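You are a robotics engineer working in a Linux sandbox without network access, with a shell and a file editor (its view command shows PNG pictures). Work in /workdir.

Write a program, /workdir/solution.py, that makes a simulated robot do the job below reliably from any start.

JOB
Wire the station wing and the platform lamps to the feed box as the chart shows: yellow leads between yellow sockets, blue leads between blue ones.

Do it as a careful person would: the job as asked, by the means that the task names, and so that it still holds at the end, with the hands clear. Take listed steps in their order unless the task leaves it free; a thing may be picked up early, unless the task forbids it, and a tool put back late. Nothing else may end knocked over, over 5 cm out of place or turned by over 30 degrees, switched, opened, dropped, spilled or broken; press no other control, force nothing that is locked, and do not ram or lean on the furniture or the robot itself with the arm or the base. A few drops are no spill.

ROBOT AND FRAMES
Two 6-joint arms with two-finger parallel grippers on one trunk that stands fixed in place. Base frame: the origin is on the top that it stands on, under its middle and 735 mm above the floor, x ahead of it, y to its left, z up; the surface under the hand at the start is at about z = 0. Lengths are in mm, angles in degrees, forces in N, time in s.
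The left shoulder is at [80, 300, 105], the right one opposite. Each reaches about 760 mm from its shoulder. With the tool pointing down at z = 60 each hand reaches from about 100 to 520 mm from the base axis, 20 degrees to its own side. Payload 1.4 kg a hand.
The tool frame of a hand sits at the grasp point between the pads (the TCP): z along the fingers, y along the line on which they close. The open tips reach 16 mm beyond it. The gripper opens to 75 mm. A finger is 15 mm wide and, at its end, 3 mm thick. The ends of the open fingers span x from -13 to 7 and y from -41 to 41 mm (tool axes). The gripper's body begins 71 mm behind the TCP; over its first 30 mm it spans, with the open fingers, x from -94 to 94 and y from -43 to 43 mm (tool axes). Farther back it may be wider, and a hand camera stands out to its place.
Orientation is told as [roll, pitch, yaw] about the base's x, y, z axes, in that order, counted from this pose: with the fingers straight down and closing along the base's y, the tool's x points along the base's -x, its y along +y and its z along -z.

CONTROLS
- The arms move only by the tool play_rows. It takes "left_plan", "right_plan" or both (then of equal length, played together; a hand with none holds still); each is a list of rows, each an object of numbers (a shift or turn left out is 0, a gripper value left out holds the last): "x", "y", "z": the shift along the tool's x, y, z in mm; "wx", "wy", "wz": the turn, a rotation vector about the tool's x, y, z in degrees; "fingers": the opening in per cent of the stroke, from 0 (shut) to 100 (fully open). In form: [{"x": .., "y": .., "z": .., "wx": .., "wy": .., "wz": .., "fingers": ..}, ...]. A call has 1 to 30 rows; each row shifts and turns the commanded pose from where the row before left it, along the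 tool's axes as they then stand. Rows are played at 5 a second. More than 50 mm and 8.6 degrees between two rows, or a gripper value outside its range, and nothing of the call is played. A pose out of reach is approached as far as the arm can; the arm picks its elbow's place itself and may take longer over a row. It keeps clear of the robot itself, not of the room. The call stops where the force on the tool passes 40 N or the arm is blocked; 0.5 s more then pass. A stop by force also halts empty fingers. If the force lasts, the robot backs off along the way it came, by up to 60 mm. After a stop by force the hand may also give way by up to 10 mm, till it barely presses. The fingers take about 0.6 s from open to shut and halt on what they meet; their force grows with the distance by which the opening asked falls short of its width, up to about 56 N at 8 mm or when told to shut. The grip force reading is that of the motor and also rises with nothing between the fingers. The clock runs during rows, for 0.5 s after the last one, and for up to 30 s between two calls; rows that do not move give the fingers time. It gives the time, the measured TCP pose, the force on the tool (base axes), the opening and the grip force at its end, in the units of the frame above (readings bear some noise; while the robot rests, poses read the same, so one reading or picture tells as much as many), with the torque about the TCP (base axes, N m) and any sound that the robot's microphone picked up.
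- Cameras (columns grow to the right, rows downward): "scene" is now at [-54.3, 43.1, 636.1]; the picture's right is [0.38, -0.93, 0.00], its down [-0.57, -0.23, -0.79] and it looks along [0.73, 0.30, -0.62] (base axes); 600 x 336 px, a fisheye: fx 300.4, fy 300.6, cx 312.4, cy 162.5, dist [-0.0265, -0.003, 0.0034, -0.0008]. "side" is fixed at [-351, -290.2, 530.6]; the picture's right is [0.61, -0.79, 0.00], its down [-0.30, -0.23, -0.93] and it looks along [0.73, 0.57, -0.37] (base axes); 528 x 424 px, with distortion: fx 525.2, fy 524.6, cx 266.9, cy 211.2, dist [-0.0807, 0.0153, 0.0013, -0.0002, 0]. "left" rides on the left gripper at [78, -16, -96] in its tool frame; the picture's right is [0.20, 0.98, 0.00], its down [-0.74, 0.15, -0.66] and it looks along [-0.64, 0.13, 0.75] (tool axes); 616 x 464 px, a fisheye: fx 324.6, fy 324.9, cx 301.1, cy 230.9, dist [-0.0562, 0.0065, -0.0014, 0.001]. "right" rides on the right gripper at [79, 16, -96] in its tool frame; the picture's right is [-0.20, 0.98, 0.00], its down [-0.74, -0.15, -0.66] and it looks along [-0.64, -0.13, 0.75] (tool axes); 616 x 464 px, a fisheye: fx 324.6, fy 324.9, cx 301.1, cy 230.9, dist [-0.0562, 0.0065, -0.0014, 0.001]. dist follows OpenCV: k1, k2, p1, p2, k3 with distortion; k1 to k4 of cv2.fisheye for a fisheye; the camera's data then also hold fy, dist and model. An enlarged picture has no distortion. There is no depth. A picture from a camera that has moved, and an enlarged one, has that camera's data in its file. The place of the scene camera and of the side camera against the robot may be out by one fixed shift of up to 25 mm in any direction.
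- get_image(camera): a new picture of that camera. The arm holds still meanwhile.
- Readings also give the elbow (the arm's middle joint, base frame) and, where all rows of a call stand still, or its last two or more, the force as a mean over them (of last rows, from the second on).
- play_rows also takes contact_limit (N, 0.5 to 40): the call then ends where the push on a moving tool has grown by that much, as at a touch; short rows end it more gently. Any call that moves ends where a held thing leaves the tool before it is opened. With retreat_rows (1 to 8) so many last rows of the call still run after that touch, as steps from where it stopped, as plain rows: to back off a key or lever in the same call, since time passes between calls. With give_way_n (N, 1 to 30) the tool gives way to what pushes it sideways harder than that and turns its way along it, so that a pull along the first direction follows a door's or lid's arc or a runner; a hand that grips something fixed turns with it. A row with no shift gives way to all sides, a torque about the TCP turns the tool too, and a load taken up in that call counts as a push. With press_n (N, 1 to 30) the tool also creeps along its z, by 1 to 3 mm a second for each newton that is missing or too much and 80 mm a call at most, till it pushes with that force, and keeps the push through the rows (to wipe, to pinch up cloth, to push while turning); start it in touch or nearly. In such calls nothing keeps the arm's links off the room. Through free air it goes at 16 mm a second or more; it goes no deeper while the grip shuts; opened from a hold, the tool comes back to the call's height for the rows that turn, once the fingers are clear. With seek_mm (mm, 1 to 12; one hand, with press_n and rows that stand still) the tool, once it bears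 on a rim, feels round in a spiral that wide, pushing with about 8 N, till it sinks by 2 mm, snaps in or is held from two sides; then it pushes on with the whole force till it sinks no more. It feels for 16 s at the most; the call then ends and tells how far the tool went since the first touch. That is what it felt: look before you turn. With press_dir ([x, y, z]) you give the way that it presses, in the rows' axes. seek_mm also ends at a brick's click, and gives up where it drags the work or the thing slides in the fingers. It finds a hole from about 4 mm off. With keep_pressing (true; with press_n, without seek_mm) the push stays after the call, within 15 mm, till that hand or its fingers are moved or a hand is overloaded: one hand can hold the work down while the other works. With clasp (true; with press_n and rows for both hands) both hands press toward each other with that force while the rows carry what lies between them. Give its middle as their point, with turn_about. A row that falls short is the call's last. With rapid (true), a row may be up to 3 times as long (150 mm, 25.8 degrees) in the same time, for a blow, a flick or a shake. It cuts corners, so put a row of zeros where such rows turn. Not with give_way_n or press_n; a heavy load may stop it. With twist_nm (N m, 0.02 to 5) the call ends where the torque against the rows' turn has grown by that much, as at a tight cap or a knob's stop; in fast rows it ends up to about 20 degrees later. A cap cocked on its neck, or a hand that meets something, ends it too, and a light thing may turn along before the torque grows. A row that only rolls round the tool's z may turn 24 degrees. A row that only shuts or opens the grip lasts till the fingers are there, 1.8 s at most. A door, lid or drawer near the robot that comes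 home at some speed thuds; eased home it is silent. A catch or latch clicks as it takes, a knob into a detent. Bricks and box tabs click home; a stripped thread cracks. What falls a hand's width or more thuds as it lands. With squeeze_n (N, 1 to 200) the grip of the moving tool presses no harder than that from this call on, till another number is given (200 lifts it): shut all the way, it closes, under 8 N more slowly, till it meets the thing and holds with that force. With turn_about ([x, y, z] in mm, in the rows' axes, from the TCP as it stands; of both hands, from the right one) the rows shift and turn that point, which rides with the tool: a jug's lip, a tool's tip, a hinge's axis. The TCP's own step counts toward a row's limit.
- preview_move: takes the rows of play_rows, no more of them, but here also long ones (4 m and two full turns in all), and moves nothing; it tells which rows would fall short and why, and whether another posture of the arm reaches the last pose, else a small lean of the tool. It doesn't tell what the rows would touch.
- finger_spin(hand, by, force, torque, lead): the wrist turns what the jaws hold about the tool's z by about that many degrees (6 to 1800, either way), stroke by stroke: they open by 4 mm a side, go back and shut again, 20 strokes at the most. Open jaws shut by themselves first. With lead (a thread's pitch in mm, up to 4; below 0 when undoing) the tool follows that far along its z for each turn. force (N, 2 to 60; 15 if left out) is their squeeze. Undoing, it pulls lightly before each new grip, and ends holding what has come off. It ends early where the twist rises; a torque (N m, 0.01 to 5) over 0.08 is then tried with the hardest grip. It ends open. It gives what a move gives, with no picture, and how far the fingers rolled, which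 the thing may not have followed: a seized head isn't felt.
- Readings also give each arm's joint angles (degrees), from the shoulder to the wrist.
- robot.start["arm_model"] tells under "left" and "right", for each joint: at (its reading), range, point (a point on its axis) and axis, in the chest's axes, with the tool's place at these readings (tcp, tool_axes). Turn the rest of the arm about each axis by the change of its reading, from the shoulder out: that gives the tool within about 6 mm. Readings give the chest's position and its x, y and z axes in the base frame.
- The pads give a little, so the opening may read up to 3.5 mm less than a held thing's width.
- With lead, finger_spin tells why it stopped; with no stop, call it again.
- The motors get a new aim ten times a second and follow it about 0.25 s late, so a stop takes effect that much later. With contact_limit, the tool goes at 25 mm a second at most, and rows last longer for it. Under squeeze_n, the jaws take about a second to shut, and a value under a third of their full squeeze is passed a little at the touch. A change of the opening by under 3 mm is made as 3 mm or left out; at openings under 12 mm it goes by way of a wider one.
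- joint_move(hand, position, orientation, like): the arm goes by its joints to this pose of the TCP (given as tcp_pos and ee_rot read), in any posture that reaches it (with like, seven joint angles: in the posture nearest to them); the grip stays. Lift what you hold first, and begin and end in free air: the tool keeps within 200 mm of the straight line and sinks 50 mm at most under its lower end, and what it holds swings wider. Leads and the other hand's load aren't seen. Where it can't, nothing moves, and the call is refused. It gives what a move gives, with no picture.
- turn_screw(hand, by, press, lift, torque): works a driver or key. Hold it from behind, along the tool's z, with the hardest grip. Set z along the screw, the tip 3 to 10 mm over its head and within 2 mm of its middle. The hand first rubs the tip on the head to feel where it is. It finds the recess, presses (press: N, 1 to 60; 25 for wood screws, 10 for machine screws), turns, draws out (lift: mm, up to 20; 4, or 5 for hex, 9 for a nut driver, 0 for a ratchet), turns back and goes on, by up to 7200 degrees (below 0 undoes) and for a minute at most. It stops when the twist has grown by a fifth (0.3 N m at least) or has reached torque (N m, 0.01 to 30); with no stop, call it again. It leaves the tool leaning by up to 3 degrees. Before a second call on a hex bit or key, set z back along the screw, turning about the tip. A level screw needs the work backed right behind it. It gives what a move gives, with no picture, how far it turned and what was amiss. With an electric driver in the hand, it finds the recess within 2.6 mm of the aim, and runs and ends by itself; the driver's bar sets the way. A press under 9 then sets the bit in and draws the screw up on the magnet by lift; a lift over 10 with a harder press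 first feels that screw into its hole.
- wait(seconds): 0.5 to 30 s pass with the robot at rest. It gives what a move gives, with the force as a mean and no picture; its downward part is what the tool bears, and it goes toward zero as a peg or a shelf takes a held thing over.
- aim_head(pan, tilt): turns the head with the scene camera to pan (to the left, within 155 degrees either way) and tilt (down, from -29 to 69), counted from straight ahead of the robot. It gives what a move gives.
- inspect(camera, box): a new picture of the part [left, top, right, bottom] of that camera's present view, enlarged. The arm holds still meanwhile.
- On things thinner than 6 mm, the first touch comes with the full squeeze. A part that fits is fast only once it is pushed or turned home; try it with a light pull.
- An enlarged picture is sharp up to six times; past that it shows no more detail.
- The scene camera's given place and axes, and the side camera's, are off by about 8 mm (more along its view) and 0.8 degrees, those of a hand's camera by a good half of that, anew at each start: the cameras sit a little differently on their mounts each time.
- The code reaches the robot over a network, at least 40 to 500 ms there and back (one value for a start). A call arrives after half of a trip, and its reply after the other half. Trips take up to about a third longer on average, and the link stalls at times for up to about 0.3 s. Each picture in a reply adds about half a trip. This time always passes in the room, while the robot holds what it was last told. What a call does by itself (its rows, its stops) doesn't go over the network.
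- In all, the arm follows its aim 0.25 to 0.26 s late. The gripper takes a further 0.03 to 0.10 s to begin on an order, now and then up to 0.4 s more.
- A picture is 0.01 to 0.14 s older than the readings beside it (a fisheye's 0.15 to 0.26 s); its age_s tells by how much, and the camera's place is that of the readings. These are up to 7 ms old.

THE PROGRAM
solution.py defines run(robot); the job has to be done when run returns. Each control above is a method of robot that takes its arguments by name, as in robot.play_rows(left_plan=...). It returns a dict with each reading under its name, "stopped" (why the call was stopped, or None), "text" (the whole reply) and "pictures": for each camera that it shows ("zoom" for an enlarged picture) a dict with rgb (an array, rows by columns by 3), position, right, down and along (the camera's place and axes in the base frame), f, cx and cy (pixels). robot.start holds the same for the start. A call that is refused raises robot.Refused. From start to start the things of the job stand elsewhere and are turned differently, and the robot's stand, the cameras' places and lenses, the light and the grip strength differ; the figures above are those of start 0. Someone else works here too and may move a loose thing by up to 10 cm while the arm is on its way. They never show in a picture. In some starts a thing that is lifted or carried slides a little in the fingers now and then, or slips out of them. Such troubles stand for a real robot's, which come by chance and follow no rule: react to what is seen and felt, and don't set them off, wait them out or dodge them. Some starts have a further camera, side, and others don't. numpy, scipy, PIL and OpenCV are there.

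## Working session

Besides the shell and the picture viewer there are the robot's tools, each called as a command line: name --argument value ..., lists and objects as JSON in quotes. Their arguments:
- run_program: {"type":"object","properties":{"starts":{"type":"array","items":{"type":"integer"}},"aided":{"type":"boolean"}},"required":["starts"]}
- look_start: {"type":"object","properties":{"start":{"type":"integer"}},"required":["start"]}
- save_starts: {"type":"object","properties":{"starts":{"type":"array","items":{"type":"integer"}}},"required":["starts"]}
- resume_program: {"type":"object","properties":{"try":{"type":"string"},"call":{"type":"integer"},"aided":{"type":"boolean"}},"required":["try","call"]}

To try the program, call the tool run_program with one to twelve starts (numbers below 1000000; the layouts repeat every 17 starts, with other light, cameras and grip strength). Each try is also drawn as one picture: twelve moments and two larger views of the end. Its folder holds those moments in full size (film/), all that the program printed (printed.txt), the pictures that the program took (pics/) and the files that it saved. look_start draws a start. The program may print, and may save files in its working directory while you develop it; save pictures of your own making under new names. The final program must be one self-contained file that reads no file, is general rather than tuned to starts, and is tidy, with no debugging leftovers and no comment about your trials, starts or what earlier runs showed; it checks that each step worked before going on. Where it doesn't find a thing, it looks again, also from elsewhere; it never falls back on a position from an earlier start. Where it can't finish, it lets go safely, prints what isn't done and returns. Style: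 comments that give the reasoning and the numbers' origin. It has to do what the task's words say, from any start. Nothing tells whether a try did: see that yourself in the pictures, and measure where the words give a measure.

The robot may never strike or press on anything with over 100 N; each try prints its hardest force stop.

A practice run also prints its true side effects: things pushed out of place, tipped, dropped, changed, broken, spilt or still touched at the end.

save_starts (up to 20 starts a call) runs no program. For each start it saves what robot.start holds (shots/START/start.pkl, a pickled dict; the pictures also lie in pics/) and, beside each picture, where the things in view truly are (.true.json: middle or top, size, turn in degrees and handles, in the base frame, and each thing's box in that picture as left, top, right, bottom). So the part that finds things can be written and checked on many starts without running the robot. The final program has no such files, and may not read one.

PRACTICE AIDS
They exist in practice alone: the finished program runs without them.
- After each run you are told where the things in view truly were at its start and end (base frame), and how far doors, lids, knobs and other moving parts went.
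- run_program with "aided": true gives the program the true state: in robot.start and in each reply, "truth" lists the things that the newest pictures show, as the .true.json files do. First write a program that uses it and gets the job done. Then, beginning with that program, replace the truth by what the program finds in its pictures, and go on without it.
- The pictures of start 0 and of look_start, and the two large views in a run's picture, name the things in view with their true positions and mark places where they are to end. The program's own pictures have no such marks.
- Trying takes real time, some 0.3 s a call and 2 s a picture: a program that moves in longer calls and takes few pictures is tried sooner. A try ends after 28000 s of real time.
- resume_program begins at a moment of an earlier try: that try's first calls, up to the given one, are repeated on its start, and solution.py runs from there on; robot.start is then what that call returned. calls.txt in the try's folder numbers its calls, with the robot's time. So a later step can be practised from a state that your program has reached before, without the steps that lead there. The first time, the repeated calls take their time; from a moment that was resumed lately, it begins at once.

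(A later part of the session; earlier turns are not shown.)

```bash
cd /workdir && wc -l src/*.py && ls runs | tail -5
```

```text
   95 src/devlib.py
  133 src/p1_geometry.py
  196 src/p2_board.py
  194 src/p3_arm.py
  107 src/p4_plug.py
  124 src/p5_hand.py
   56 src/p6_survey.py
  272 src/p7_work.py
  101 src/p8_job.py
   82 src/track.py
   57 src/x1.py
   16 src/x2.py
   12 src/x3.py
   26 src/x4.py
   44 src/x5.py
   30 src/x6.py
    8 src/x_common.py
   22 src/x_help.py
 1575 total
009_start7
010_start7
011_start7
012_start7
013_start7
```

```bash
cd /workdir && cat src/p1_geometry.py src/p2_board.py
```

```text
from itertools import combinations, product

import cv2
import numpy as np
from scipy.ndimage import gaussian_filter1d


class Trouble(Exception):
    """A step did not work; the hand lets go, and the job goes on from a new look."""


# ---------------------------------------------------------------- geometry
# Lengths are in mm and angles in degrees; a pose is a 4 x 4 matrix.

EX, EY, EZ = np.eye(3)
DOWN = np.diag([-1.0, 1.0, -1.0])  # the tool's axes at roll = pitch = yaw = 0


def unit(v):
    v = np.asarray(v, float)
    return v / np.maximum(np.linalg.norm(v, axis=-1, keepdims=True), 1e-12)


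def turn(vector):
    """The rotation matrix of a rotation vector."""
    return cv2.Rodrigues(np.radians(np.asarray(vector, float)))[0]


def turn_of(matrix):
    """The rotation vector of a rotation matrix (of less than half a turn)."""
    m = matrix[:3, :3]
    sine = np.array([m[2, 1] - m[1, 2], m[0, 2] - m[2, 0], m[1, 0] - m[0, 1]]) / 2
    return unit(sine) * np.degrees(np.arctan2(np.linalg.norm(sine), (np.trace(m) - 1) / 2))


def pose(axes=np.eye(3), place=(0, 0, 0)):
    out = np.eye(4)
    out[:3, :3], out[:3, 3] = axes, place
    return out


def inverse(p):
    return pose(p[:3, :3].T, -p[:3, :3].T @ p[:3, 3])


def apply(p, points):
    return np.asarray(points, float) @ p[:3, :3].T + p[:3, 3]


def shifted(p, by):
    return pose(p[:3, :3], p[:3, 3] + by)


def nudged(p, by):
    """The pose turned about its own origin by by[:3] and shifted by by[3:]."""
    return pose(turn(by[:3]) @ p[:3, :3], p[:3, 3] + by[3:])


def difference(a, b):
    """What nudges pose b onto pose a."""
    return np.r_[turn_of(a[:3, :3] @ b[:3, :3].T), a[:3, 3] - b[:3, 3]]


def heading_of(v):
    return np.degrees(np.arctan2(v[1], v[0]))


def towards(heading):
    return np.array([np.cos(np.radians(heading)), np.sin(np.radians(heading)), 0.0])


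def wrapped(angle):
    return (angle + 180) % 360 - 180


def jacobian(function, x, step=1e-3):
    value = function(x)
    return value, np.stack([(function(x + d * step) - value) / step for d in np.eye(len(x))], -1)


class Picture:
    """A picture with its lens. `read` is the camera's pose as the robot reports it."""

    def __init__(self, data):
        self.rgb = data["rgb"].astype(np.float32)
        self.size = np.array(self.rgb.shape[1::-1])
        u, _, v = np.linalg.svd(np.array([data["right"], data["down"], data["along"]], float).T)
        self.read = pose(u @ v, data["position"])
        self.focal = np.array([data["f"], data.get("fy", data["f"])])
        self.centre = np.array([data["cx"], data["cy"]])
        self.fisheye = data["dist"] if data.get("model") == "fisheye" else None

    def _stretch(self, angle):
        k, a2 = self.fisheye, angle * angle
        return 1 + a2 * (k[0] + a2 * (k[1] + a2 * (k[2] + a2 * k[3])))

    def pixels(self, camera, points):
        """Where the points appear if the camera has this pose."""
        p = (np.asarray(points, float) - camera[:3, 3]) @ camera[:3, :3]
        if self.fisheye is None:
            scale = 1 / np.maximum(p[..., 2], 1e-3)
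        else:
            radius = np.hypot(p[..., 0], p[..., 1]) + 1e-9
            angle = np.arctan2(radius, p[..., 2])
            scale = angle * self._stretch(angle) / radius
        return p[..., :2] * scale[..., None] * self.focal + self.centre

    def rays(self, camera, pixels):
        p = (np.asarray(pixels, float) - self.centre) / self.focal
        if self.fisheye is None:
            local = unit(np.concatenate([p, np.ones_like(p[..., :1])], -1))
        else:
            angle = bent = np.linalg.norm(p, axis=-1, keepdims=True)
            for _ in range(8):
                angle = bent / self._stretch(angle)
            local = np.concatenate([unit(p) * np.sin(angle), np.cos(angle)], -1)
        return local @ camera[:3, :3].T

    def shows(self, pixels, border=3):
        return ((pixels > border) & (pixels < self.size - 1 - border)).all(-1)

    def sample(self, pixels, image=None):
        """The colours at a two-dimensional array of pixel places."""
        grid = np.clip(pixels, -10, 10000).astype(np.float32)
        return cv2.remap(self.rgb if image is None else image, grid[..., 0], grid[..., 1],
                         cv2.INTER_LINEAR, borderMode=cv2.BORDER_REPLICATE)

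    def box(self, camera, points, least=50):
        """The part of this picture around the points, as `inspect` wants it."""
        p = self.pixels(camera, points).reshape(-1, 2)
        half = np.minimum(np.maximum((p.max(0) - p.min(0)) / 2, least), self.size / 2)
        middle = np.clip((p.max(0) + p.min(0)) / 2, half, self.size - half)
        return [int(v) for v in np.r_[middle - half, middle + half]]


# ---------------------------------------------------------------- the board
# All work is planned in the board's frame: x to the board's back, y to its left, z up,
# the origin on the table under the middle of the feed box's socket strip.
# The sizes were measured on enlarged pictures of the board.

PITCH, RING, TOP, DECK = 34.0, 8.15, 40.0, 8.05
FRONT, BACK, EDGE, END = -20.1, 26.1, -24.1, 309.0
STRIP, SMALL = 116.0, 38.05
PAIRS = {"STATION WING": 214.8, "LAMPS": 77.95, "TRACK": 0.0, "WING": -77.95, "PLATFORM": -214.8}
RED, GREEN, BLUE = np.eye(3)


def socket_place(pair, colour):
    """In each pair the yellow (+) socket is the left one."""
    return np.array([0, PAIRS[pair] + (PITCH if colour == "yellow" else -PITCH) / 2, TOP])


def socket_boxes():
    return [((FRONT, PAIRS[pair] - half, DECK), (BACK, PAIRS[pair] + half, TOP))
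            for pair, half in (("STATION WING", SMALL), ("TRACK", STRIP), ("PLATFORM", SMALL))]


def solids():
    return np.array(socket_boxes() + [
        ((28, -59, 8), (101, 59, 50)),      # the feed box's case
        ((43, 182, 8), (123, 291, 110)),    # the station
        ((48, -299, 8), (105, -129, 19)),   # the platform
    ], float)


class Edges:
    """Points on a thing's edges, each with the edge's direction, the direction that leads
    out of the thing, and the mix of colour channels that rises on the way out.
    A crease has no way out (0, 0, 0): there the mix may rise or fall."""

    def __init__(self, rows):
        self.points, self.along, self.out, self.mix = np.array(rows, float).reshape(-1, 4, 3).transpose(1, 0, 2)

    def part(self, keep):
        return Edges(np.stack([self.points, self.along, self.out, self.mix], 1)[keep])

    def in_picture(self, picture, camera):
        """The edge points' pixels and the outward normals there."""
        at = picture.pixels(camera, self.points)
        along = picture.pixels(camera, self.points + 0.05 * self.along) - at
        normal = unit(along[:, ::-1] * [-1, 1])
        out = picture.pixels(camera, self.points + 0.05 * self.out) - at
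        return at, normal * np.where((out * normal).sum(1) < 0, -1, 1)[:, None]

    def find(self, picture, camera, reach):
        """Looks across each edge, up to `reach` pixels, for the step in colour that belongs to it.
        Gives the steps' pixels, the normals, which points are in view and which have a step."""
        at, normal = self.in_picture(picture, camera)
        steps = np.arange(-reach - 3, reach + 4)
        line = at[:, None] + normal[:, None] * steps[:, None]
        aside = (normal[:, ::-1] * [-1.5, 1.5])[:, None]
        colours = sum(picture.sample(line + k * aside) for k in (-1, 0, 1)) / 3
        slope = gaussian_filter1d((colours * self.mix[:, None]).sum(-1), 1.0, axis=1, order=1)[:, 2:-2]
        slope = np.where(self.out.any(1)[:, None], slope, np.abs(slope))
        before, here, after = slope[:, :-2], slope[:, 1:-1], slope[:, 2:]
        steps = steps[3:-3]
        # The cameras' grain makes slopes of up to about 2 levels a pixel. Near steps are preferred.
        merit = np.where((here >= before) & (here > after) & (here > 2.5),
                         np.sqrt(np.abs(here)) / (1 + (steps / (0.6 * reach)) ** 2), 0)
        best = np.arange(len(at)), merit.argmax(1)
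        bend = np.minimum(before[best] - 2 * here[best] + after[best], -1e-6)
        offset = steps[best[1]] + np.clip((before[best] - after[best]) / (2 * bend), -1, 1)
        in_view = picture.shows(at)
        return at + normal * offset[:, None], normal, in_view, in_view & (merit[best] > 0)


def edge_line(a, b, out, mix, count):
    a, b = np.array(a, float), np.array(b, float)
    return [(a + (b - a) * s, unit(b - a), out, mix) for s in np.linspace(0.08, 0.92, count)]


def board_edges(eye):
    """The edges of the white boxes, the socket rings and the board that can be seen from `eye`.
    White has more blue than anything around it, but a blue ring stands out in red."""
    rows = edge_line((EDGE, -END, -0.8), (EDGE, END, -0.8), -EZ, BLUE, 60)  # with its shadow
    for (x0, y0, z0), (x1, y1, z1) in socket_boxes():
        count = int(8 + (y1 - y0) / 7)
        for x, z, out in ((x0, z1, -EX), (x1, z1, EX), (x0, z0, -EZ)):
            rows += edge_line((x, y0, z), (x, y1, z), out, -BLUE, count)
        for y, out in ((y0, -EY), (y1, EY)):
            rows += edge_line((x0, y, z1), (x1, y, z1), out, -BLUE, 8)
            if out[1] * (eye[1] - y) > 0:
                rows += edge_line((x0, y, z0), (x1, y, z0), -EZ, -BLUE, 6)
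                rows += edge_line((x1, y, z0), (x1, y, z1), EX, -BLUE, 6)
            else:
                rows += edge_line((x0, y, z0), (x0, y, z1), out, -BLUE, 8)
    for pair in PAIRS:
        for colour, mix in (("yellow", BLUE), ("blue", RED)):
            rows += [(socket_place(pair, colour) + RING * towards(a), towards(a + 90), towards(a), mix)
                     for a in np.arange(0, 360, 22.5)]
    edges = Edges(rows)
    return edges.part(~hidden(edges.points, eye))


def hidden(points, eye):
    """Which points have one of the board's solids between them and the eye."""
    sight = eye - points + 1e-9
    blocks = solids()
    a, b = (blocks[:, None, 0] + 0.4 - points) / sight, (blocks[:, None, 1] - 0.4 - points) / sight
    enter, leave = np.minimum(a, b).max(-1), np.maximum(a, b).min(-1)
    return ((leave > enter) & (leave > 0) & (enter < 1)).any(0)


def fit_edges(pictures, edges_from, camera_at, spread, reaches):
    """Finds the parameters x, near 0 within `spread`, at which a thing's edges lie on the pictures'.
    camera_at(x) is the camera's pose in the thing's frame; edges_from(eye) gives the edges.
    Gives x, the information that the pictures hold on x, and the share and number of edges that fit."""
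    x, prior = np.zeros(len(spread)), np.diag(1 / np.square(spread, dtype=float))
    for reach in reaches:
        camera = camera_at(x)
        edges = edges_from(camera[:3, 3])
        matches, in_view = [], 0
        for picture in pictures:
            found, normal, seen, good = edges.find(picture, camera, reach)
            matches.append((picture, edges.points[good], found[good], normal[good]))
            in_view += seen.sum()

        def misses(x):
            camera = camera_at(x)
            return np.concatenate([((p.pixels(camera, points) - found) * normal).sum(1)
                                   for p, points, found, normal in matches])

        scale = max(reach / 4, 0.5)
        for power in (1, 1, 2, 2):
            miss, slope = jacobian(misses, x)
            # Wrong matches lose their weight. Neighbours err alike, so four count as one.
            weight = (1 + (miss / scale) ** 2) ** -power / (4 * scale ** 2)
            information = slope.T @ (slope * weight[:, None])
            x = x - np.linalg.solve(information + prior, slope.T @ (weight * miss) + prior @ x)
    fitting = (np.abs(misses(x)) < 1.2).sum()
    return x, information, fitting / max(in_view, 1), fitting


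def sweep_camera(picture, camera, span):
    """Turns the camera by up to `span` to where the board's edges lie best on the picture's."""
    edges = board_edges(camera[:3, 3])
    at, normal = edges.in_picture(picture, camera)
    near = picture.shows(at, -40)
    at, normal, mix = at[near], normal[near], edges.mix[near]
    soft = cv2.GaussianBlur(picture.rgb, (0, 0), 2)
    slopes = np.pad(np.stack([cv2.Sobel(soft, -1, 1, 0), cv2.Sobel(soft, -1, 0, 1)], 2) / 8,
                    ((1, 1), (1, 1), (0, 0), (0, 0)))
    weights = (normal[:, :, None] * mix[:, None]).astype(np.float32)
    rays = picture.rays(np.eye(4), at)
    best = (-1, camera)
    for roll in np.arange(-4.5, 4.6, 1.5):
        for pan in np.arange(-span, span + 0.1, 0.6):
            turns = np.array([turn((tilt, pan, roll)) for tilt in np.arange(-span, span + 0.1, 0.6)])
            place = np.clip(np.round(picture.pixels(np.eye(4), rays @ turns)).astype(int) + 1, 0, picture.size + 1)
            score = np.clip((slopes[place[..., 1], place[..., 0]] * weights).sum((2, 3)), 0, 6).sum(1)
            if score.max() > best[0]:
                best = (score.max(), camera @ pose(turns[score.argmax()]))
    return best[1]


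def track_board(pictures, camera, reaches=(12, 8, 5, 3, 3)):
    """The pose of a camera that is roughly at `camera`, from its pictures of the board."""
    x, information, share, count = fit_edges(pictures, board_edges, lambda x: nudged(camera, x),
                                             (3, 3, 3, 15, 15, 15), reaches)
    return nudged(camera, x), information, share, count


def hue_of(colours):
    """Green against blue: about 1 above the table's on yellow and 1.1 below it on blue,
    0.25 above on the wooden board and 0.35 below on white and grey, whatever the light."""
    return np.log((colours[..., 1] + 6) / (colours[..., 2] + 6))


def board_guesses(picture):
    """Poses in the base frame at which the board's eight yellow and blue rings meet spots
    of those colours, best first."""
    cell, low = 2.0, np.array([0.0, -600.0])
    x, y = np.meshgrid(np.arange(low[0], 900, cell), np.arange(low[1], 1000, cell))
    hue = hue_of(picture.sample(picture.pixels(picture.read, np.stack([x, y, np.full(x.shape, TOP)], -1))))
    spot = cv2.GaussianBlur(hue, (0, 0), 1.5) - cv2.GaussianBlur(hue, (0, 0), 6)
    # The camera may be out by 25 mm in 600, which moves the outer rings by a ring's radius.
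    spots = {colour: cv2.blur(cv2.dilate(np.clip(sign * spot, 0, 0.25), np.ones((5, 5))), (3, 3))
             for colour, sign in (("yellow", 1), ("blue", -1))}
    guesses = []
    for heading in np.arange(-120, 120, 1.0):
        score = sum(np.roll(spots[colour], -np.round(socket_place(pair, colour)[1] * towards(heading + 90)[1::-1] / cell)
                            .astype(int), (0, 1)) for pair in PAIRS if pair != "TRACK" for colour in spots)
        best = np.unravel_index(score.argmax(), score.shape)
        guesses.append((score[best], pose(turn(heading * EZ), (x[best], y[best], 0))))
    kept = []
    for _, guess in sorted(guesses, key=lambda g: -g[0]):
        if all(np.abs(difference(guess, other)).max() > 12 for other in kept):
            kept.append(guess)
    return kept[:3]
```

```bash
cd /workdir && cat src/p3_arm.py src/p4_plug.py
```

```text
# ---------------------------------------------------------------- the left arm
# The links' sizes are those of robot.start["arm_model"], turned to right angles.

ARM_FOOT = np.array([60.0, 300.0, 105.0])
JOINT_RANGE = np.array([[-148, 173], [-88, 118], [2, 175], [-88, 88], [2, 178], [-118, 118]], float)
WRIST_TO_TCP = np.array([44.0, 0.0, 166.3])
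# Friction makes each joint stop this far short of its command, going up and going down.
LAG_UP = np.array([0.42, 1.1, 0.8, 1.5, 1.2, 0.9])
LAG_DOWN = np.array([0.40, 1.5, 1.3, 1.5, 1.3, 0.9])
STIFFNESS = np.radians([80, 80, 80, 10, 10, 10])  # N m for each degree of lag


def chain(q):
    """The joints' axes, a point on each, and the tool's pose, in the base frame."""
    links = (((0, 0, 0), -EZ, 0), ((20, 0, 0), EY, 0), ((0, 0, 264), EY, 90),
             ((245, 0, 60), EY, 90), ((0, 0, -74), EX, 90), ((0, 0, 0), EZ, 0))
    axes, points, frame, place = [], [], np.eye(3), ARM_FOOT
    for angle, (offset, axis, zero) in zip(q, links):
        place = place + frame @ offset
        frame = frame @ turn(axis * (angle - zero))
        axes.append(frame @ axis)
        points.append(place)
    return np.array(axes), np.array(points), pose(frame @ DOWN, place + frame @ DOWN @ WRIST_TO_TCP)


def tool_at(q):
    return chain(q)[2]


def joints_for(tool):
    """The joint angles for a tool pose in the base frame, elbow up; None beyond the arm's reach."""
    wrist = apply(tool, -WRIST_TO_TCP) - ARM_FOOT
    swing = heading_of(wrist)
    m = turn(-swing * EZ) @ tool[:3, :3] @ DOWN
    pitch, yaw, roll = np.arctan2(m[0, 2], m[2, 2]), np.arcsin(np.clip(-m[1, 2], -1, 1)), np.arctan2(m[1, 0], m[1, 1])
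    out, up = np.hypot(wrist[0], wrist[1]) - 20 + 74 * np.sin(pitch), wrist[2] + 74 * np.cos(pitch)
    upper, fore, span = 264.0, np.hypot(245, 60), np.hypot(out, up)
    if not 20 < span < upper + fore:
        return None
    elbow = np.pi - np.arccos((upper ** 2 + fore ** 2 - span ** 2) / (2 * upper * fore)) + np.arctan2(60, 245)
    shoulder = np.arctan2(out, up) - np.arccos((upper ** 2 + span ** 2 - fore ** 2) / (2 * upper * span))
    return np.r_[-swing, np.degrees([shoulder, elbow, pitch + np.pi - shoulder - elbow, yaw + np.pi / 2, roll])]


def joint_room(q):
    """How far the tightest joint is from its end; the stretched elbow (14 degrees) counts as one."""
    return -99 if q is None else min((q - JOINT_RANGE[:, 0]).min(), (JOINT_RANGE[:, 1] - q).min(), (q[2] - 14) / 4)


def lead_for(q, point, force):
    """How far the commands must lead the joints to press with `force` at `point` (base frame)."""
    axes, points, _ = chain(q)
    return (axes * np.cross(point - points, force)).sum(1) / 1000 / STIFFNESS


def weight_torques(q):
    """Roughly the torque (N m) that the arm's weight puts on each joint; only its shape matters."""
    axes, points, tool = chain(q)
    middles = np.array([(points[1] + points[2]) / 2, (points[2] + points[3]) / 2, (points[3] + points[4]) / 2,
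                        points[4], apply(tool, (-40, 0, -95))])
    weights = np.array([13.0, 10.0, 4.5, 4.0, 8.0]) * np.triu(np.ones((6, 5)), -1)
    levers = (weights @ middles - weights.sum(1)[:, None] * points) / 1000
    return axes[:, 1] * levers[:, 0] - axes[:, 0] * levers[:, 1]


class Calibration:
    """Where the hand truly is for given readings: a Kalman filter, fed with the hand camera's
    views of the board. Its state holds each joint's zero error, sag under weight and play,
    the error of the camera's mount and the board's place."""

    ZERO, SAG, PLAY, MOUNT, BOARD = (slice(k, k + 6) for k in range(0, 30, 6))

    def __init__(self, mount, board):
        self.mount_read, self.board_seen = mount, board
        self.x = np.zeros(30)
        self.x[self.SAG] = (0, 0.04, 0.03, 0.35, 0.4, 0)
        self.x[self.PLAY] = (0.18, 0.03, 0.03, 0.12, 0.15, 0.12)
        self.covariance = np.diag(np.square([1, 1, 1.5, 3, 2.5, 2.5,
                                             1e-3, 0.04, 0.04, 0.2, 0.3, 1e-3,
                                             0.08, 0.04, 0.04, 0.1, 0.1, 0.1,
                                             0.6, 0.6, 0.6, 3, 3, 3,
                                             1, 1, 1.5, 20, 20, 8]))

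    def mount(self, x=None):
        return nudged(self.mount_read, (self.x if x is None else x)[self.MOUNT])

    def board(self, x=None):
        """The board's pose in the base frame."""
        return nudged(self.board_seen, (self.x if x is None else x)[self.BOARD])

    def errors(self, q, drive, x=None):
        """True minus read joint angles. `drive` is -1 to 1: which way each motor last pulled."""
        x = self.x if x is None else x
        return x[self.ZERO] + x[self.SAG] * weight_torques(q) - x[self.PLAY] * drive

    def tool(self, q, drive, x=None):
        return inverse(self.board(x)) @ tool_at(q + self.errors(q, drive, x))

    def joints(self, tool, drive=0.0):
        """The readings at which the tool truly has this pose in the board's frame."""
        q = joints_for(self.board() @ tool)
        return None if q is None else q - self.errors(q, drive)

    def learn(self, miss_at, noise, gate=np.inf):
        """Takes in a measurement; miss_at(x) is how far it is from what the state x predicts."""
        x = self.x
        for _ in range(2):
            miss, slope = jacobian(miss_at, x)
            miss = miss + slope @ (self.x - x)
            spread = slope @ self.covariance @ slope.T + noise
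            gain = self.covariance @ slope.T @ np.linalg.inv(spread)
            x = self.x - gain @ miss
        surprise = np.sqrt(miss @ np.linalg.solve(spread, miss))
        if surprise < gate:
            self.x, self.covariance = x, self.covariance - gain @ slope @ self.covariance
        return surprise


def read_tool(reply):
    roll, pitch, yaw = reply["left_ee_rot"]
    return pose(turn(yaw * EZ) @ turn(pitch * EY) @ turn(roll * EX) @ DOWN, reply["left_tcp_pos"])


def rows_for(step, count):
    """So many rows that make this step, given in the tool's frame, along a straight line."""
    spin = turn_of(step) / count
    return [dict(zip(("x", "y", "z", "wx", "wy", "wz"), np.r_[turn(spin * k).T @ step[:3, 3] / count, spin].tolist()))
            for k in range(count)]


class Arm:
    """Moves the left arm by its joints, making up for their friction."""

    def __init__(self, robot):
        self.robot = robot
        self.note(robot.start)
        self.command = self.q.copy()

    def note(self, reply):
        self.reply = reply
        self.q = joints_for(read_tool(reply))
        if self.q is None:
            self.q = np.delete(np.array(reply["left_joint angles"], float), 2)
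        self.width = reply["left_gripper_width"]
        return reply

    @property
    def drive(self):
        lag = self.command - self.q
        return np.clip(lag / np.where(lag > 0, LAG_UP, LAG_DOWN), -1, 1)

    def play(self, commands, rest=1):
        """Plays these joint commands, one row each, and `rest` rows that stand still."""
        rows, last = [], tool_at(self.command)
        for q in commands:
            target = tool_at(q)
            step = inverse(last) @ target
            # Just inside the limits of a row, 50 mm and 8.6 degrees.
            rows += rows_for(step, int(max(np.linalg.norm(step[:3, 3]) / 48, np.linalg.norm(turn_of(step)) / 8.4)) + 1)
            last, self.command = target, q
        rows += [{"x": 0}] * rest
        for k in range(0, len(rows), 30):
            reply = self.note(self.robot.play_rows(left_plan=rows[k:k + 30]))
            if reply["stopped"]:
                say('STOPPED', reply["text"][:300])
                self.command = self.q.copy()
                return False
        return True

    def follow(self, path):
        """Leads the readings along a path of joint angles: each joint that is to move is commanded
        ahead by its lag."""
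        commands, last, lead = [], self.q, self.command - self.q
        for q in path:
            lead = np.where(q - last > 0.05, LAG_UP, np.where(q - last < -0.05, -LAG_DOWN, lead))
            commands.append(np.clip(q + lead, JOINT_RANGE[:, 0] + 0.3, JOINT_RANGE[:, 1] - 0.3))
            last = q
        return self.play(commands)

    def sweep(self, corners, degrees=6.0, mm=35.0):
        """Follows straight lines in joint space through the corners, at about that much a row."""
        corners = np.array([self.q, *corners])
        places = np.array([tool_at(q)[:3, 3] for q in corners])
        lengths = np.maximum(np.abs(np.diff(corners, axis=0)).max(1) / degrees,
                             np.linalg.norm(np.diff(places, axis=0), axis=1) / mm)
        reached = np.r_[0, np.cumsum(lengths + 1e-6)]
        stops = np.linspace(0, reached[-1], int(reached[-1]) + 2)[1:]
        return self.follow(np.array([np.interp(stops, reached, angles) for angles in corners.T]).T)

    def grip(self, width, **options):
        self.note(self.robot.play_rows(left_plan=[{"fingers": min(width / 0.75, 100)}], **options))
        return self.width


# ---------------------------------------------------------------- the plugs
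# A plug's frame: the origin at the shoulder where the pin leaves the body, x towards the tip.
# Lying on the table it rests on a flat of its six-sided body, with z up.

PIN, AXIS_HEIGHT = 14.0, 5.6
MIDDLE = np.array([-13.5, 0.0, 0.0])  # of the body
BODY = ((0.0, 5.4), (-1.0, 6.43), (-25.0, 6.43), (-27.0, 4.93))  # x and the radius of the corners there
RELIEF = ((-27.0, 3.5), (-35.0, 2.3))
# Mixes of red, green and blue that are lower on a plug than on the table, the chart or a finger.
OUTSIDE = {"blue": np.array([1.0, 0.0, -0.6]), "yellow": np.array([0.0, -0.5, 1.0])}


def plug_edges(eye, colour):
    """The outline and the creases of a plug's body, and the outline of its relief, as seen from `eye`."""
    corners = np.array([[(x, r * np.cos(a), r * np.sin(a)) for a in np.radians(np.arange(0, 360, 60))]
                        for x, r in BODY])
    following = np.roll(corners, -1, 1)
    sides = unit(np.cross(corners[1:] - corners[:-1], following[:-1] - corners[:-1]))
    normals = np.concatenate([np.tile(EX, (1, 6, 1)), sides, np.tile(-EX, (1, 6, 1))])
    rows = []

    def add(a, b, first, second, count):
        facing = sum(normal @ unit(eye - a) > 0.03 for normal in (first, second))
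        if facing:
            rows.extend(edge_line(a, b, *((first + second, OUTSIDE[colour]) if facing == 1 else (0 * EX, (1, 1, 1))), count))

    for k in range(6):
        add(corners[1, k], corners[2, k], normals[2, k], normals[2, k - 1], 24)
        for ring in range(4):
            add(corners[ring, k], following[ring, k], normals[ring, k], normals[ring + 1, k], 6)
    across = unit(np.cross(EX, eye))
    for out in (across, -across):
        (x0, r0), (x1, r1) = RELIEF
        rows += edge_line(x0 * EX + r0 * out, x1 * EX + r1 * out, out, OUTSIDE[colour], 9)[2:]
    return Edges(rows)


def fit_plug(picture, camera, plug, colour, spread, clear=None):
    """Fits a plug's edges, starting from the pose `plug`; `spread` bounds its turns and shifts along
    its own axes. clear(points) tells which points are not hidden. Gives the pose and the share that fits."""
    def edges_from(eye, creases):
        edges = plug_edges(eye, colour)
        keep = edges.out.any(1) | creases
        return edges.part(keep if clear is None else keep & clear(apply(plug, edges.points)))

    def placed(x):
        return plug @ pose(place=MIDDLE) @ pose(turn(x[:3]), x[3:]) @ pose(place=-MIDDLE)

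    # The creases lie close together and mislead from afar, so the outline comes first.
    mm = picture.focal[0] / np.linalg.norm(plug[:3, 3] - camera[:3, 3])
    for creases, reaches in ((False, (5 * mm, 4 * mm, 2 * mm, mm)), (True, (0.7 * mm, 0.4 * mm, 3, 3))):
        x, _, share, _ = fit_edges([picture], lambda eye: edges_from(eye, creases),
                                   lambda x: inverse(placed(x)) @ camera, spread, [max(int(r), 3) for r in reaches])
        plug = placed(x)
    return plug, share


class TopView:
    """A map of the table at the height of a lying plug's axis, one cell to the mm, made from pictures.
    For each colour it holds how surely a cell has it."""

    def __init__(self, views, low, high):
        self.low = np.array(low[:2], float)
        x, y = np.meshgrid(np.arange(low[0], high[0]), np.arange(low[1], high[1]))
        points = np.stack([x, y, np.full(x.shape, AXIS_HEIGHT)], -1)
        self.seen, hue = np.zeros(x.shape, bool), np.zeros(x.shape, np.float32)
        for picture, camera in views:
            pixels = picture.pixels(camera, points)
            new = picture.shows(pixels) & ~self.seen
            hue[new] = hue_of(picture.sample(pixels, cv2.GaussianBlur(picture.rgb, (0, 0), 0.8)))[new]
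            self.seen |= new
        hue = np.where(self.seen, hue - np.median(hue[self.seen & (x < EDGE)]), 0)
        self.colour = {"yellow": np.clip((hue - 0.25) / 0.25, 0, 1).astype(np.float32),
                       "blue": np.clip((-hue - 0.5) / 0.3, 0, 1).astype(np.float32)}

    def clutter(self, plug, own):
        """The area (mm^2) of cords and plugs where the fingers go for a plug at this pose,
        not counting the plug that lies at `own` now and the start of its cord."""
        points = apply(plug, list(product(range(-45, 6, 2), range(-16, 17, 2), [0])))
        local = apply(inverse(own), points)
        points = points[(np.abs(local[:, 1]) > 8.5) | (local[:, 0] > 3) | (local[:, 0] < -50)]
        cells = np.clip(np.round(points[:, :2] - self.low).astype(int), 0, np.array(self.seen.shape[::-1]) - 1)
        return 4 * sum(strength[cells[:, 1], cells[:, 0]].sum() for strength in self.colour.values())

    def plugs(self, colour, least=0.6):
        """The poses of the lying plugs of this colour, best match first."""
        grid = np.stack(np.meshgrid(*[np.arange(-26, 27)] * 2), -1)
        scores = []
        headings = np.arange(0, 360, 10)
        for heading in headings:
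            along = grid @ towards(heading)[:2] + MIDDLE[0]
            across = np.abs(grid @ towards(heading + 90)[:2])
            parts = ((1.0, -26, -1, 0, 5), (0.35, -37, -28, 0, 2.2),                 # body and relief
                     (-0.5, -26, 0, 9.5, 13), (-0.5, 1.5, 8, 0, 6), (-0.25, -39, -32, 6, 9))  # bare around
            masks = [(w, (along > a) & (along < b) & (across >= c) & (across < d)) for w, a, b, c, d in parts]
            kernel = sum(w * mask / mask.sum() for w, mask in masks) / 1.35
            scores.append(cv2.filter2D(self.colour[colour], -1, kernel.astype(np.float32)))
        best, which, found = np.max(scores, 0), np.argmax(scores, 0), []
        while best.max() > least:
            row, column = np.unravel_index(best.argmax(), best.shape)
            axes = turn(headings[which[row, column]] * EZ)
            found.append((pose(axes, np.r_[self.low + (column, row), AXIS_HEIGHT] - axes @ MIDDLE), best.max()))
            ends = [tuple(np.round((column, row) + k * axes[:2, 0]).astype(int).tolist()) for k in (-14, 14)]
            cv2.line(best, *ends, 0, 15)
        return found
```

```bash
cd /workdir && cat src/p5_hand.py src/p6_survey.py src/x_common.py
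```

```text
# ---------------------------------------------------------------- the hand and its camera

PARKED = np.array([0, -35, 85, 55, 90, 0.0])  # folded back, out of the head camera's view
SCENERY = np.concatenate([solids(), [
    ((EDGE, -END, 0), (135, END, DECK)),      # the board itself
    ((70, -290, 0), (88, -140, 75)),          # the platform's lamps
    ((135, -330, 0), (400, 330, 290)),        # the chart that leans behind the board
]])


def outline(width):
    """Points on the outside of the gripper, opened that wide, in the tool's frame. The fingers' front
    edge is straight; their back edge slopes to the corner of the gripper's body."""
    points = [(x, side * (width / 2 + 3 + 0.17 * back), 16 - back) for back in np.linspace(0, 82, 10)
              for x in np.linspace(7, -8 - 1.05 * back, 3 + int(back / 10)) for side in (-1, 1)]
    points += product(np.linspace(-94, 10, 6), np.linspace(-45, 45, 7), (-66, -110))  # the body
    points += product((-80, -8), (-35, 35), (-170, -210))                             # the wrist
    points += product((77, 113), (-34, 2), (-102, -138))                              # the camera
    return np.array(points)


def clearance(tool, width, blocks):
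    points = apply(tool, outline(width))[:, None]
    return np.linalg.norm(np.maximum(np.maximum(blocks[:, 0] - points, points - blocks[:, 1]), 0), axis=-1).min()


class Hand:
    """The left hand in the board's frame: where it is, how it gets somewhere and what it sees."""

    def __init__(self, robot, arm, board):
        self.robot, self.arm = robot, arm
        self.lens = Picture(robot.start["pictures"]["left"])
        self.calibration = Calibration(inverse(read_tool(robot.start)) @ self.lens.read, board)
        self.standing = []  # the sockets in which plugs stand

    def tool(self):
        return self.calibration.tool(self.arm.q, self.arm.drive)

    def camera(self):
        return self.tool() @ self.calibration.mount()

    def room(self, tool):
        return joint_room(self.calibration.joints(tool))

    def change(self, tool, wanted):
        """The change of the joints that takes the tool from one true pose to the other."""
        board = self.calibration.board()
        start, end = joints_for(board @ tool), joints_for(board @ wanted)
        if start is None or end is None:
            raise Trouble("the place is out of reach")
        return end - start

    def obstacles(self, around=8, top=95):
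        """Blocks that hold the scenery and the plugs that stand in their sockets."""
        return np.concatenate([SCENERY] + [[(s - (around, around, 0), (s[0] + around, s[1] + around, top))]
                                           for s in self.standing])

    def picture(self):
        return Picture(self.robot.get_image(camera="left")["pictures"]["left"])

    def enlarged(self, camera, points):
        return Picture(self.robot.inspect(camera="left", box=self.lens.box(camera, points))["pictures"]["zoom"])

    def look(self, sweeps=(0, 4), least=0.55):
        """Takes a picture and learns from the board in it. Gives the picture, the camera's pose,
        and whether the board bore that pose out."""
        calibration, q, drive, picture = self.calibration, self.arm.q, self.arm.drive, self.picture()
        for span in sweeps:
            camera = sweep_camera(picture, self.camera(), span) if span else self.camera()
            camera, information, share, count = track_board([picture], camera, (12, 12, 8, 8, 5, 3, 3))
            noise = np.linalg.inv(information + np.eye(6) * 1e-3) + np.diag(np.repeat([0.15, 0.6], 3) ** 2)
            say('  look', span, difference(camera, self.camera()).round(1), round(share, 2), count)
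            if share > least and count > 80 and calibration.learn(
                    lambda x: difference(calibration.tool(q, drive, x) @ calibration.mount(x), camera), noise, 7) < 7:
                return picture, camera, True
        return picture, self.camera(), False

    def travel(self, q, margin=40):
        """Goes to the joint angles q. Wherever the straight way would pass less than `margin` over the
        table, the scenery or the arching cords of standing plugs, the shoulder lifts the whole arm."""
        start, points, blocks = self.arm.q, outline(self.arm.width), self.obstacles(50, 105)

        def lift_at(joints):
            for lift in np.arange(0, 60, 1.5):
                p = apply(self.calibration.tool(joints - lift * np.eye(6)[1], 0), points)
                over = ((p[:, None, :2] > blocks[:, 0, :2] - 12) & (p[:, None, :2] < blocks[:, 1, :2] + 12)).all(-1)
                if (p[:, 2] - (over * blocks[:, 1, 2]).max(1)).min() > margin:
                    break
            return lift

        way = np.linspace(start, q, 13)
        lifts = np.array([lift_at(joints) for joints in way])
        way[:, 1] -= np.max([lift - 3 * np.abs(np.arange(13) - k) for k, lift in enumerate(lifts)], 0)
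        return self.arm.sweep([*way, q])

    def arrive(self, q):
        """Joints that stick cannot make small steps, but they do stop within a millimetre of the same
        place after the same run-up. So every fine move starts from a degree back: the three joints that
        lift come down, and the wrist turns against the shoulder's swing to keep the fingers in line."""
        axes, points, tool = chain(q)
        moves = np.cross(axes, tool[:3, 3] - points)
        way = np.array([0.7, 1, 1, 1.2, -1.2 * np.sign(moves[4] @ moves[0]), 1.2])
        start, back = self.arm.q, q - way
        count = int(np.abs(back - start).max() / 2.5) + 1
        return self.arm.follow([*np.linspace(start, back, count + 1)[1:], *np.linspace(back, q, 4)])

    def calibrate(self):
        """Looks at the board from a few postures. The first is high, since the head camera's idea of
        the board's place may be 30 mm out and the hand's readings 6 degrees."""
        foot = apply(inverse(self.calibration.board()), ARM_FOOT)
        learnt = 0
        for place, aside, tilt in (((-90, 0, 200), 0, 10), ((-80, 90, 140), -20, 50), ((-80, -90, 140), 25, 20),
                                   ((-110, 40, 150), -60, 10), ((-120, -40, 220), 20, 30), ((-100, 0, 130), 50, 40)):
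            heading = heading_of(place - foot) + aside
            tools = [pose(turn(heading * EZ) @ turn(-t * EY) @ DOWN, place) for t in range(tilt, 70, 5)]
            tools = [tool for tool in tools if self.room(tool) > 4]
            if tools and self.travel(self.calibration.joints(tools[0]), 60):
                learnt += self.look((0, 5, 14), 0.68)[2]
            if learnt == 4:
                break
        say('cal', self.calibration.x)
        return learnt >= 2


# ---------------------------------------------------------------- the view from the head

class Survey:
    """Finds the board and the loose plugs with the head's camera while the arm is parked."""

    def __init__(self, robot):
        self.robot, self.board, self.camera = robot, None, None

    def picture(self):
        return Picture(self.robot.get_image(camera="scene")["pictures"]["scene"])

    def enlarged(self, wide, points, least=50):
        return Picture(self.robot.inspect(camera="scene", box=wide.box(self.camera, points, least))["pictures"]["zoom"])

    def find_board(self):
        for pan, tilt in ((25, 52), (55, 45), (-5, 45), (25, 35), (85, 45), (-35, 45)):
            self.robot.aim_head(pan=pan, tilt=tilt)
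            self.robot.wait(seconds=0.5)
            wide = self.picture()
            for guess in board_guesses(wide):
                self.camera, _, share, count = track_board([wide], inverse(guess) @ wide.read, (6, 4, 3, 3))
                # On the board itself three quarters of the edges fit, elsewhere less than half.
                if share > 0.6 and count > 300:
                    close = [self.enlarged(wide, [(-30, y - 110, 0), (30, y + 110, TOP)]) for y in (-170, 0, 170)]
                    self.camera = track_board(close, self.camera, (8, 5, 3, 3))[0]
                    seen = wide.read @ inverse(self.camera)
                    self.board = pose(turn(heading_of(seen[:3, 0]) * EZ), seen[:3, 3] * (1, 1, 0))
                    return True
        return False

    def plugs(self):
        """The poses of the loose plugs of each colour, and a map of the table."""
        low, high = (-450, -520), (60, 520)
        wide = self.picture()
        rough, close = TopView([(wide, self.camera)], low, high), []
        for colour in OUTSIDE:
            for plug, _ in rough.plugs(colour, 0.3)[:12]:
                middle = apply(plug, MIDDLE)
                if middle[0] < EDGE + 5 or abs(middle[1]) > END:
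                    if not any(p.shows(p.pixels(self.camera, middle), 110) for p in close):
                        close.append(self.enlarged(wide, [middle]))
        top = TopView([(p, self.camera) for p in close + [wide]], low, high)
        found = {colour: [] for colour in OUTSIDE}
        for colour in OUTSIDE:
            for plug, score in top.plugs(colour)[:12]:
                middle = apply(plug, MIDDLE)
                showing = [p for p in close if p.shows(p.pixels(self.camera, middle), 50)]
                if showing and (middle[0] < EDGE + 5 or abs(middle[1]) > END):
                    plug, share = fit_plug(showing[0], self.camera, plug, colour, (3, 3, 10, 5, 5, 1))
                    say('  survey', colour, round(score, 2), round(share, 2), apply(plug, MIDDLE).round(0), round(heading_of(plug[:3, 0])))
                    if share > 0.4 or score > 0.85:
                        found[colour].append(plug)
        dump('survey', wide, *close)
        return found, top
import pickle,os
np.set_printoptions(precision=2,suppress=True,linewidth=200)
LOG=open('log.txt','w'); DUMPS=[0]
def say(*a): print(*a,file=LOG,flush=True)
def dump(tag,*pictures):
    for p in pictures:
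        DUMPS[0]+=1; cv2.imwrite(f'd{DUMPS[0]:03d}_{tag}.jpg',p.rgb[...,::-1].astype(np.uint8),[cv2.IMWRITE_JPEG_QUALITY,92])
    say('   #',DUMPS[0],tag)
```

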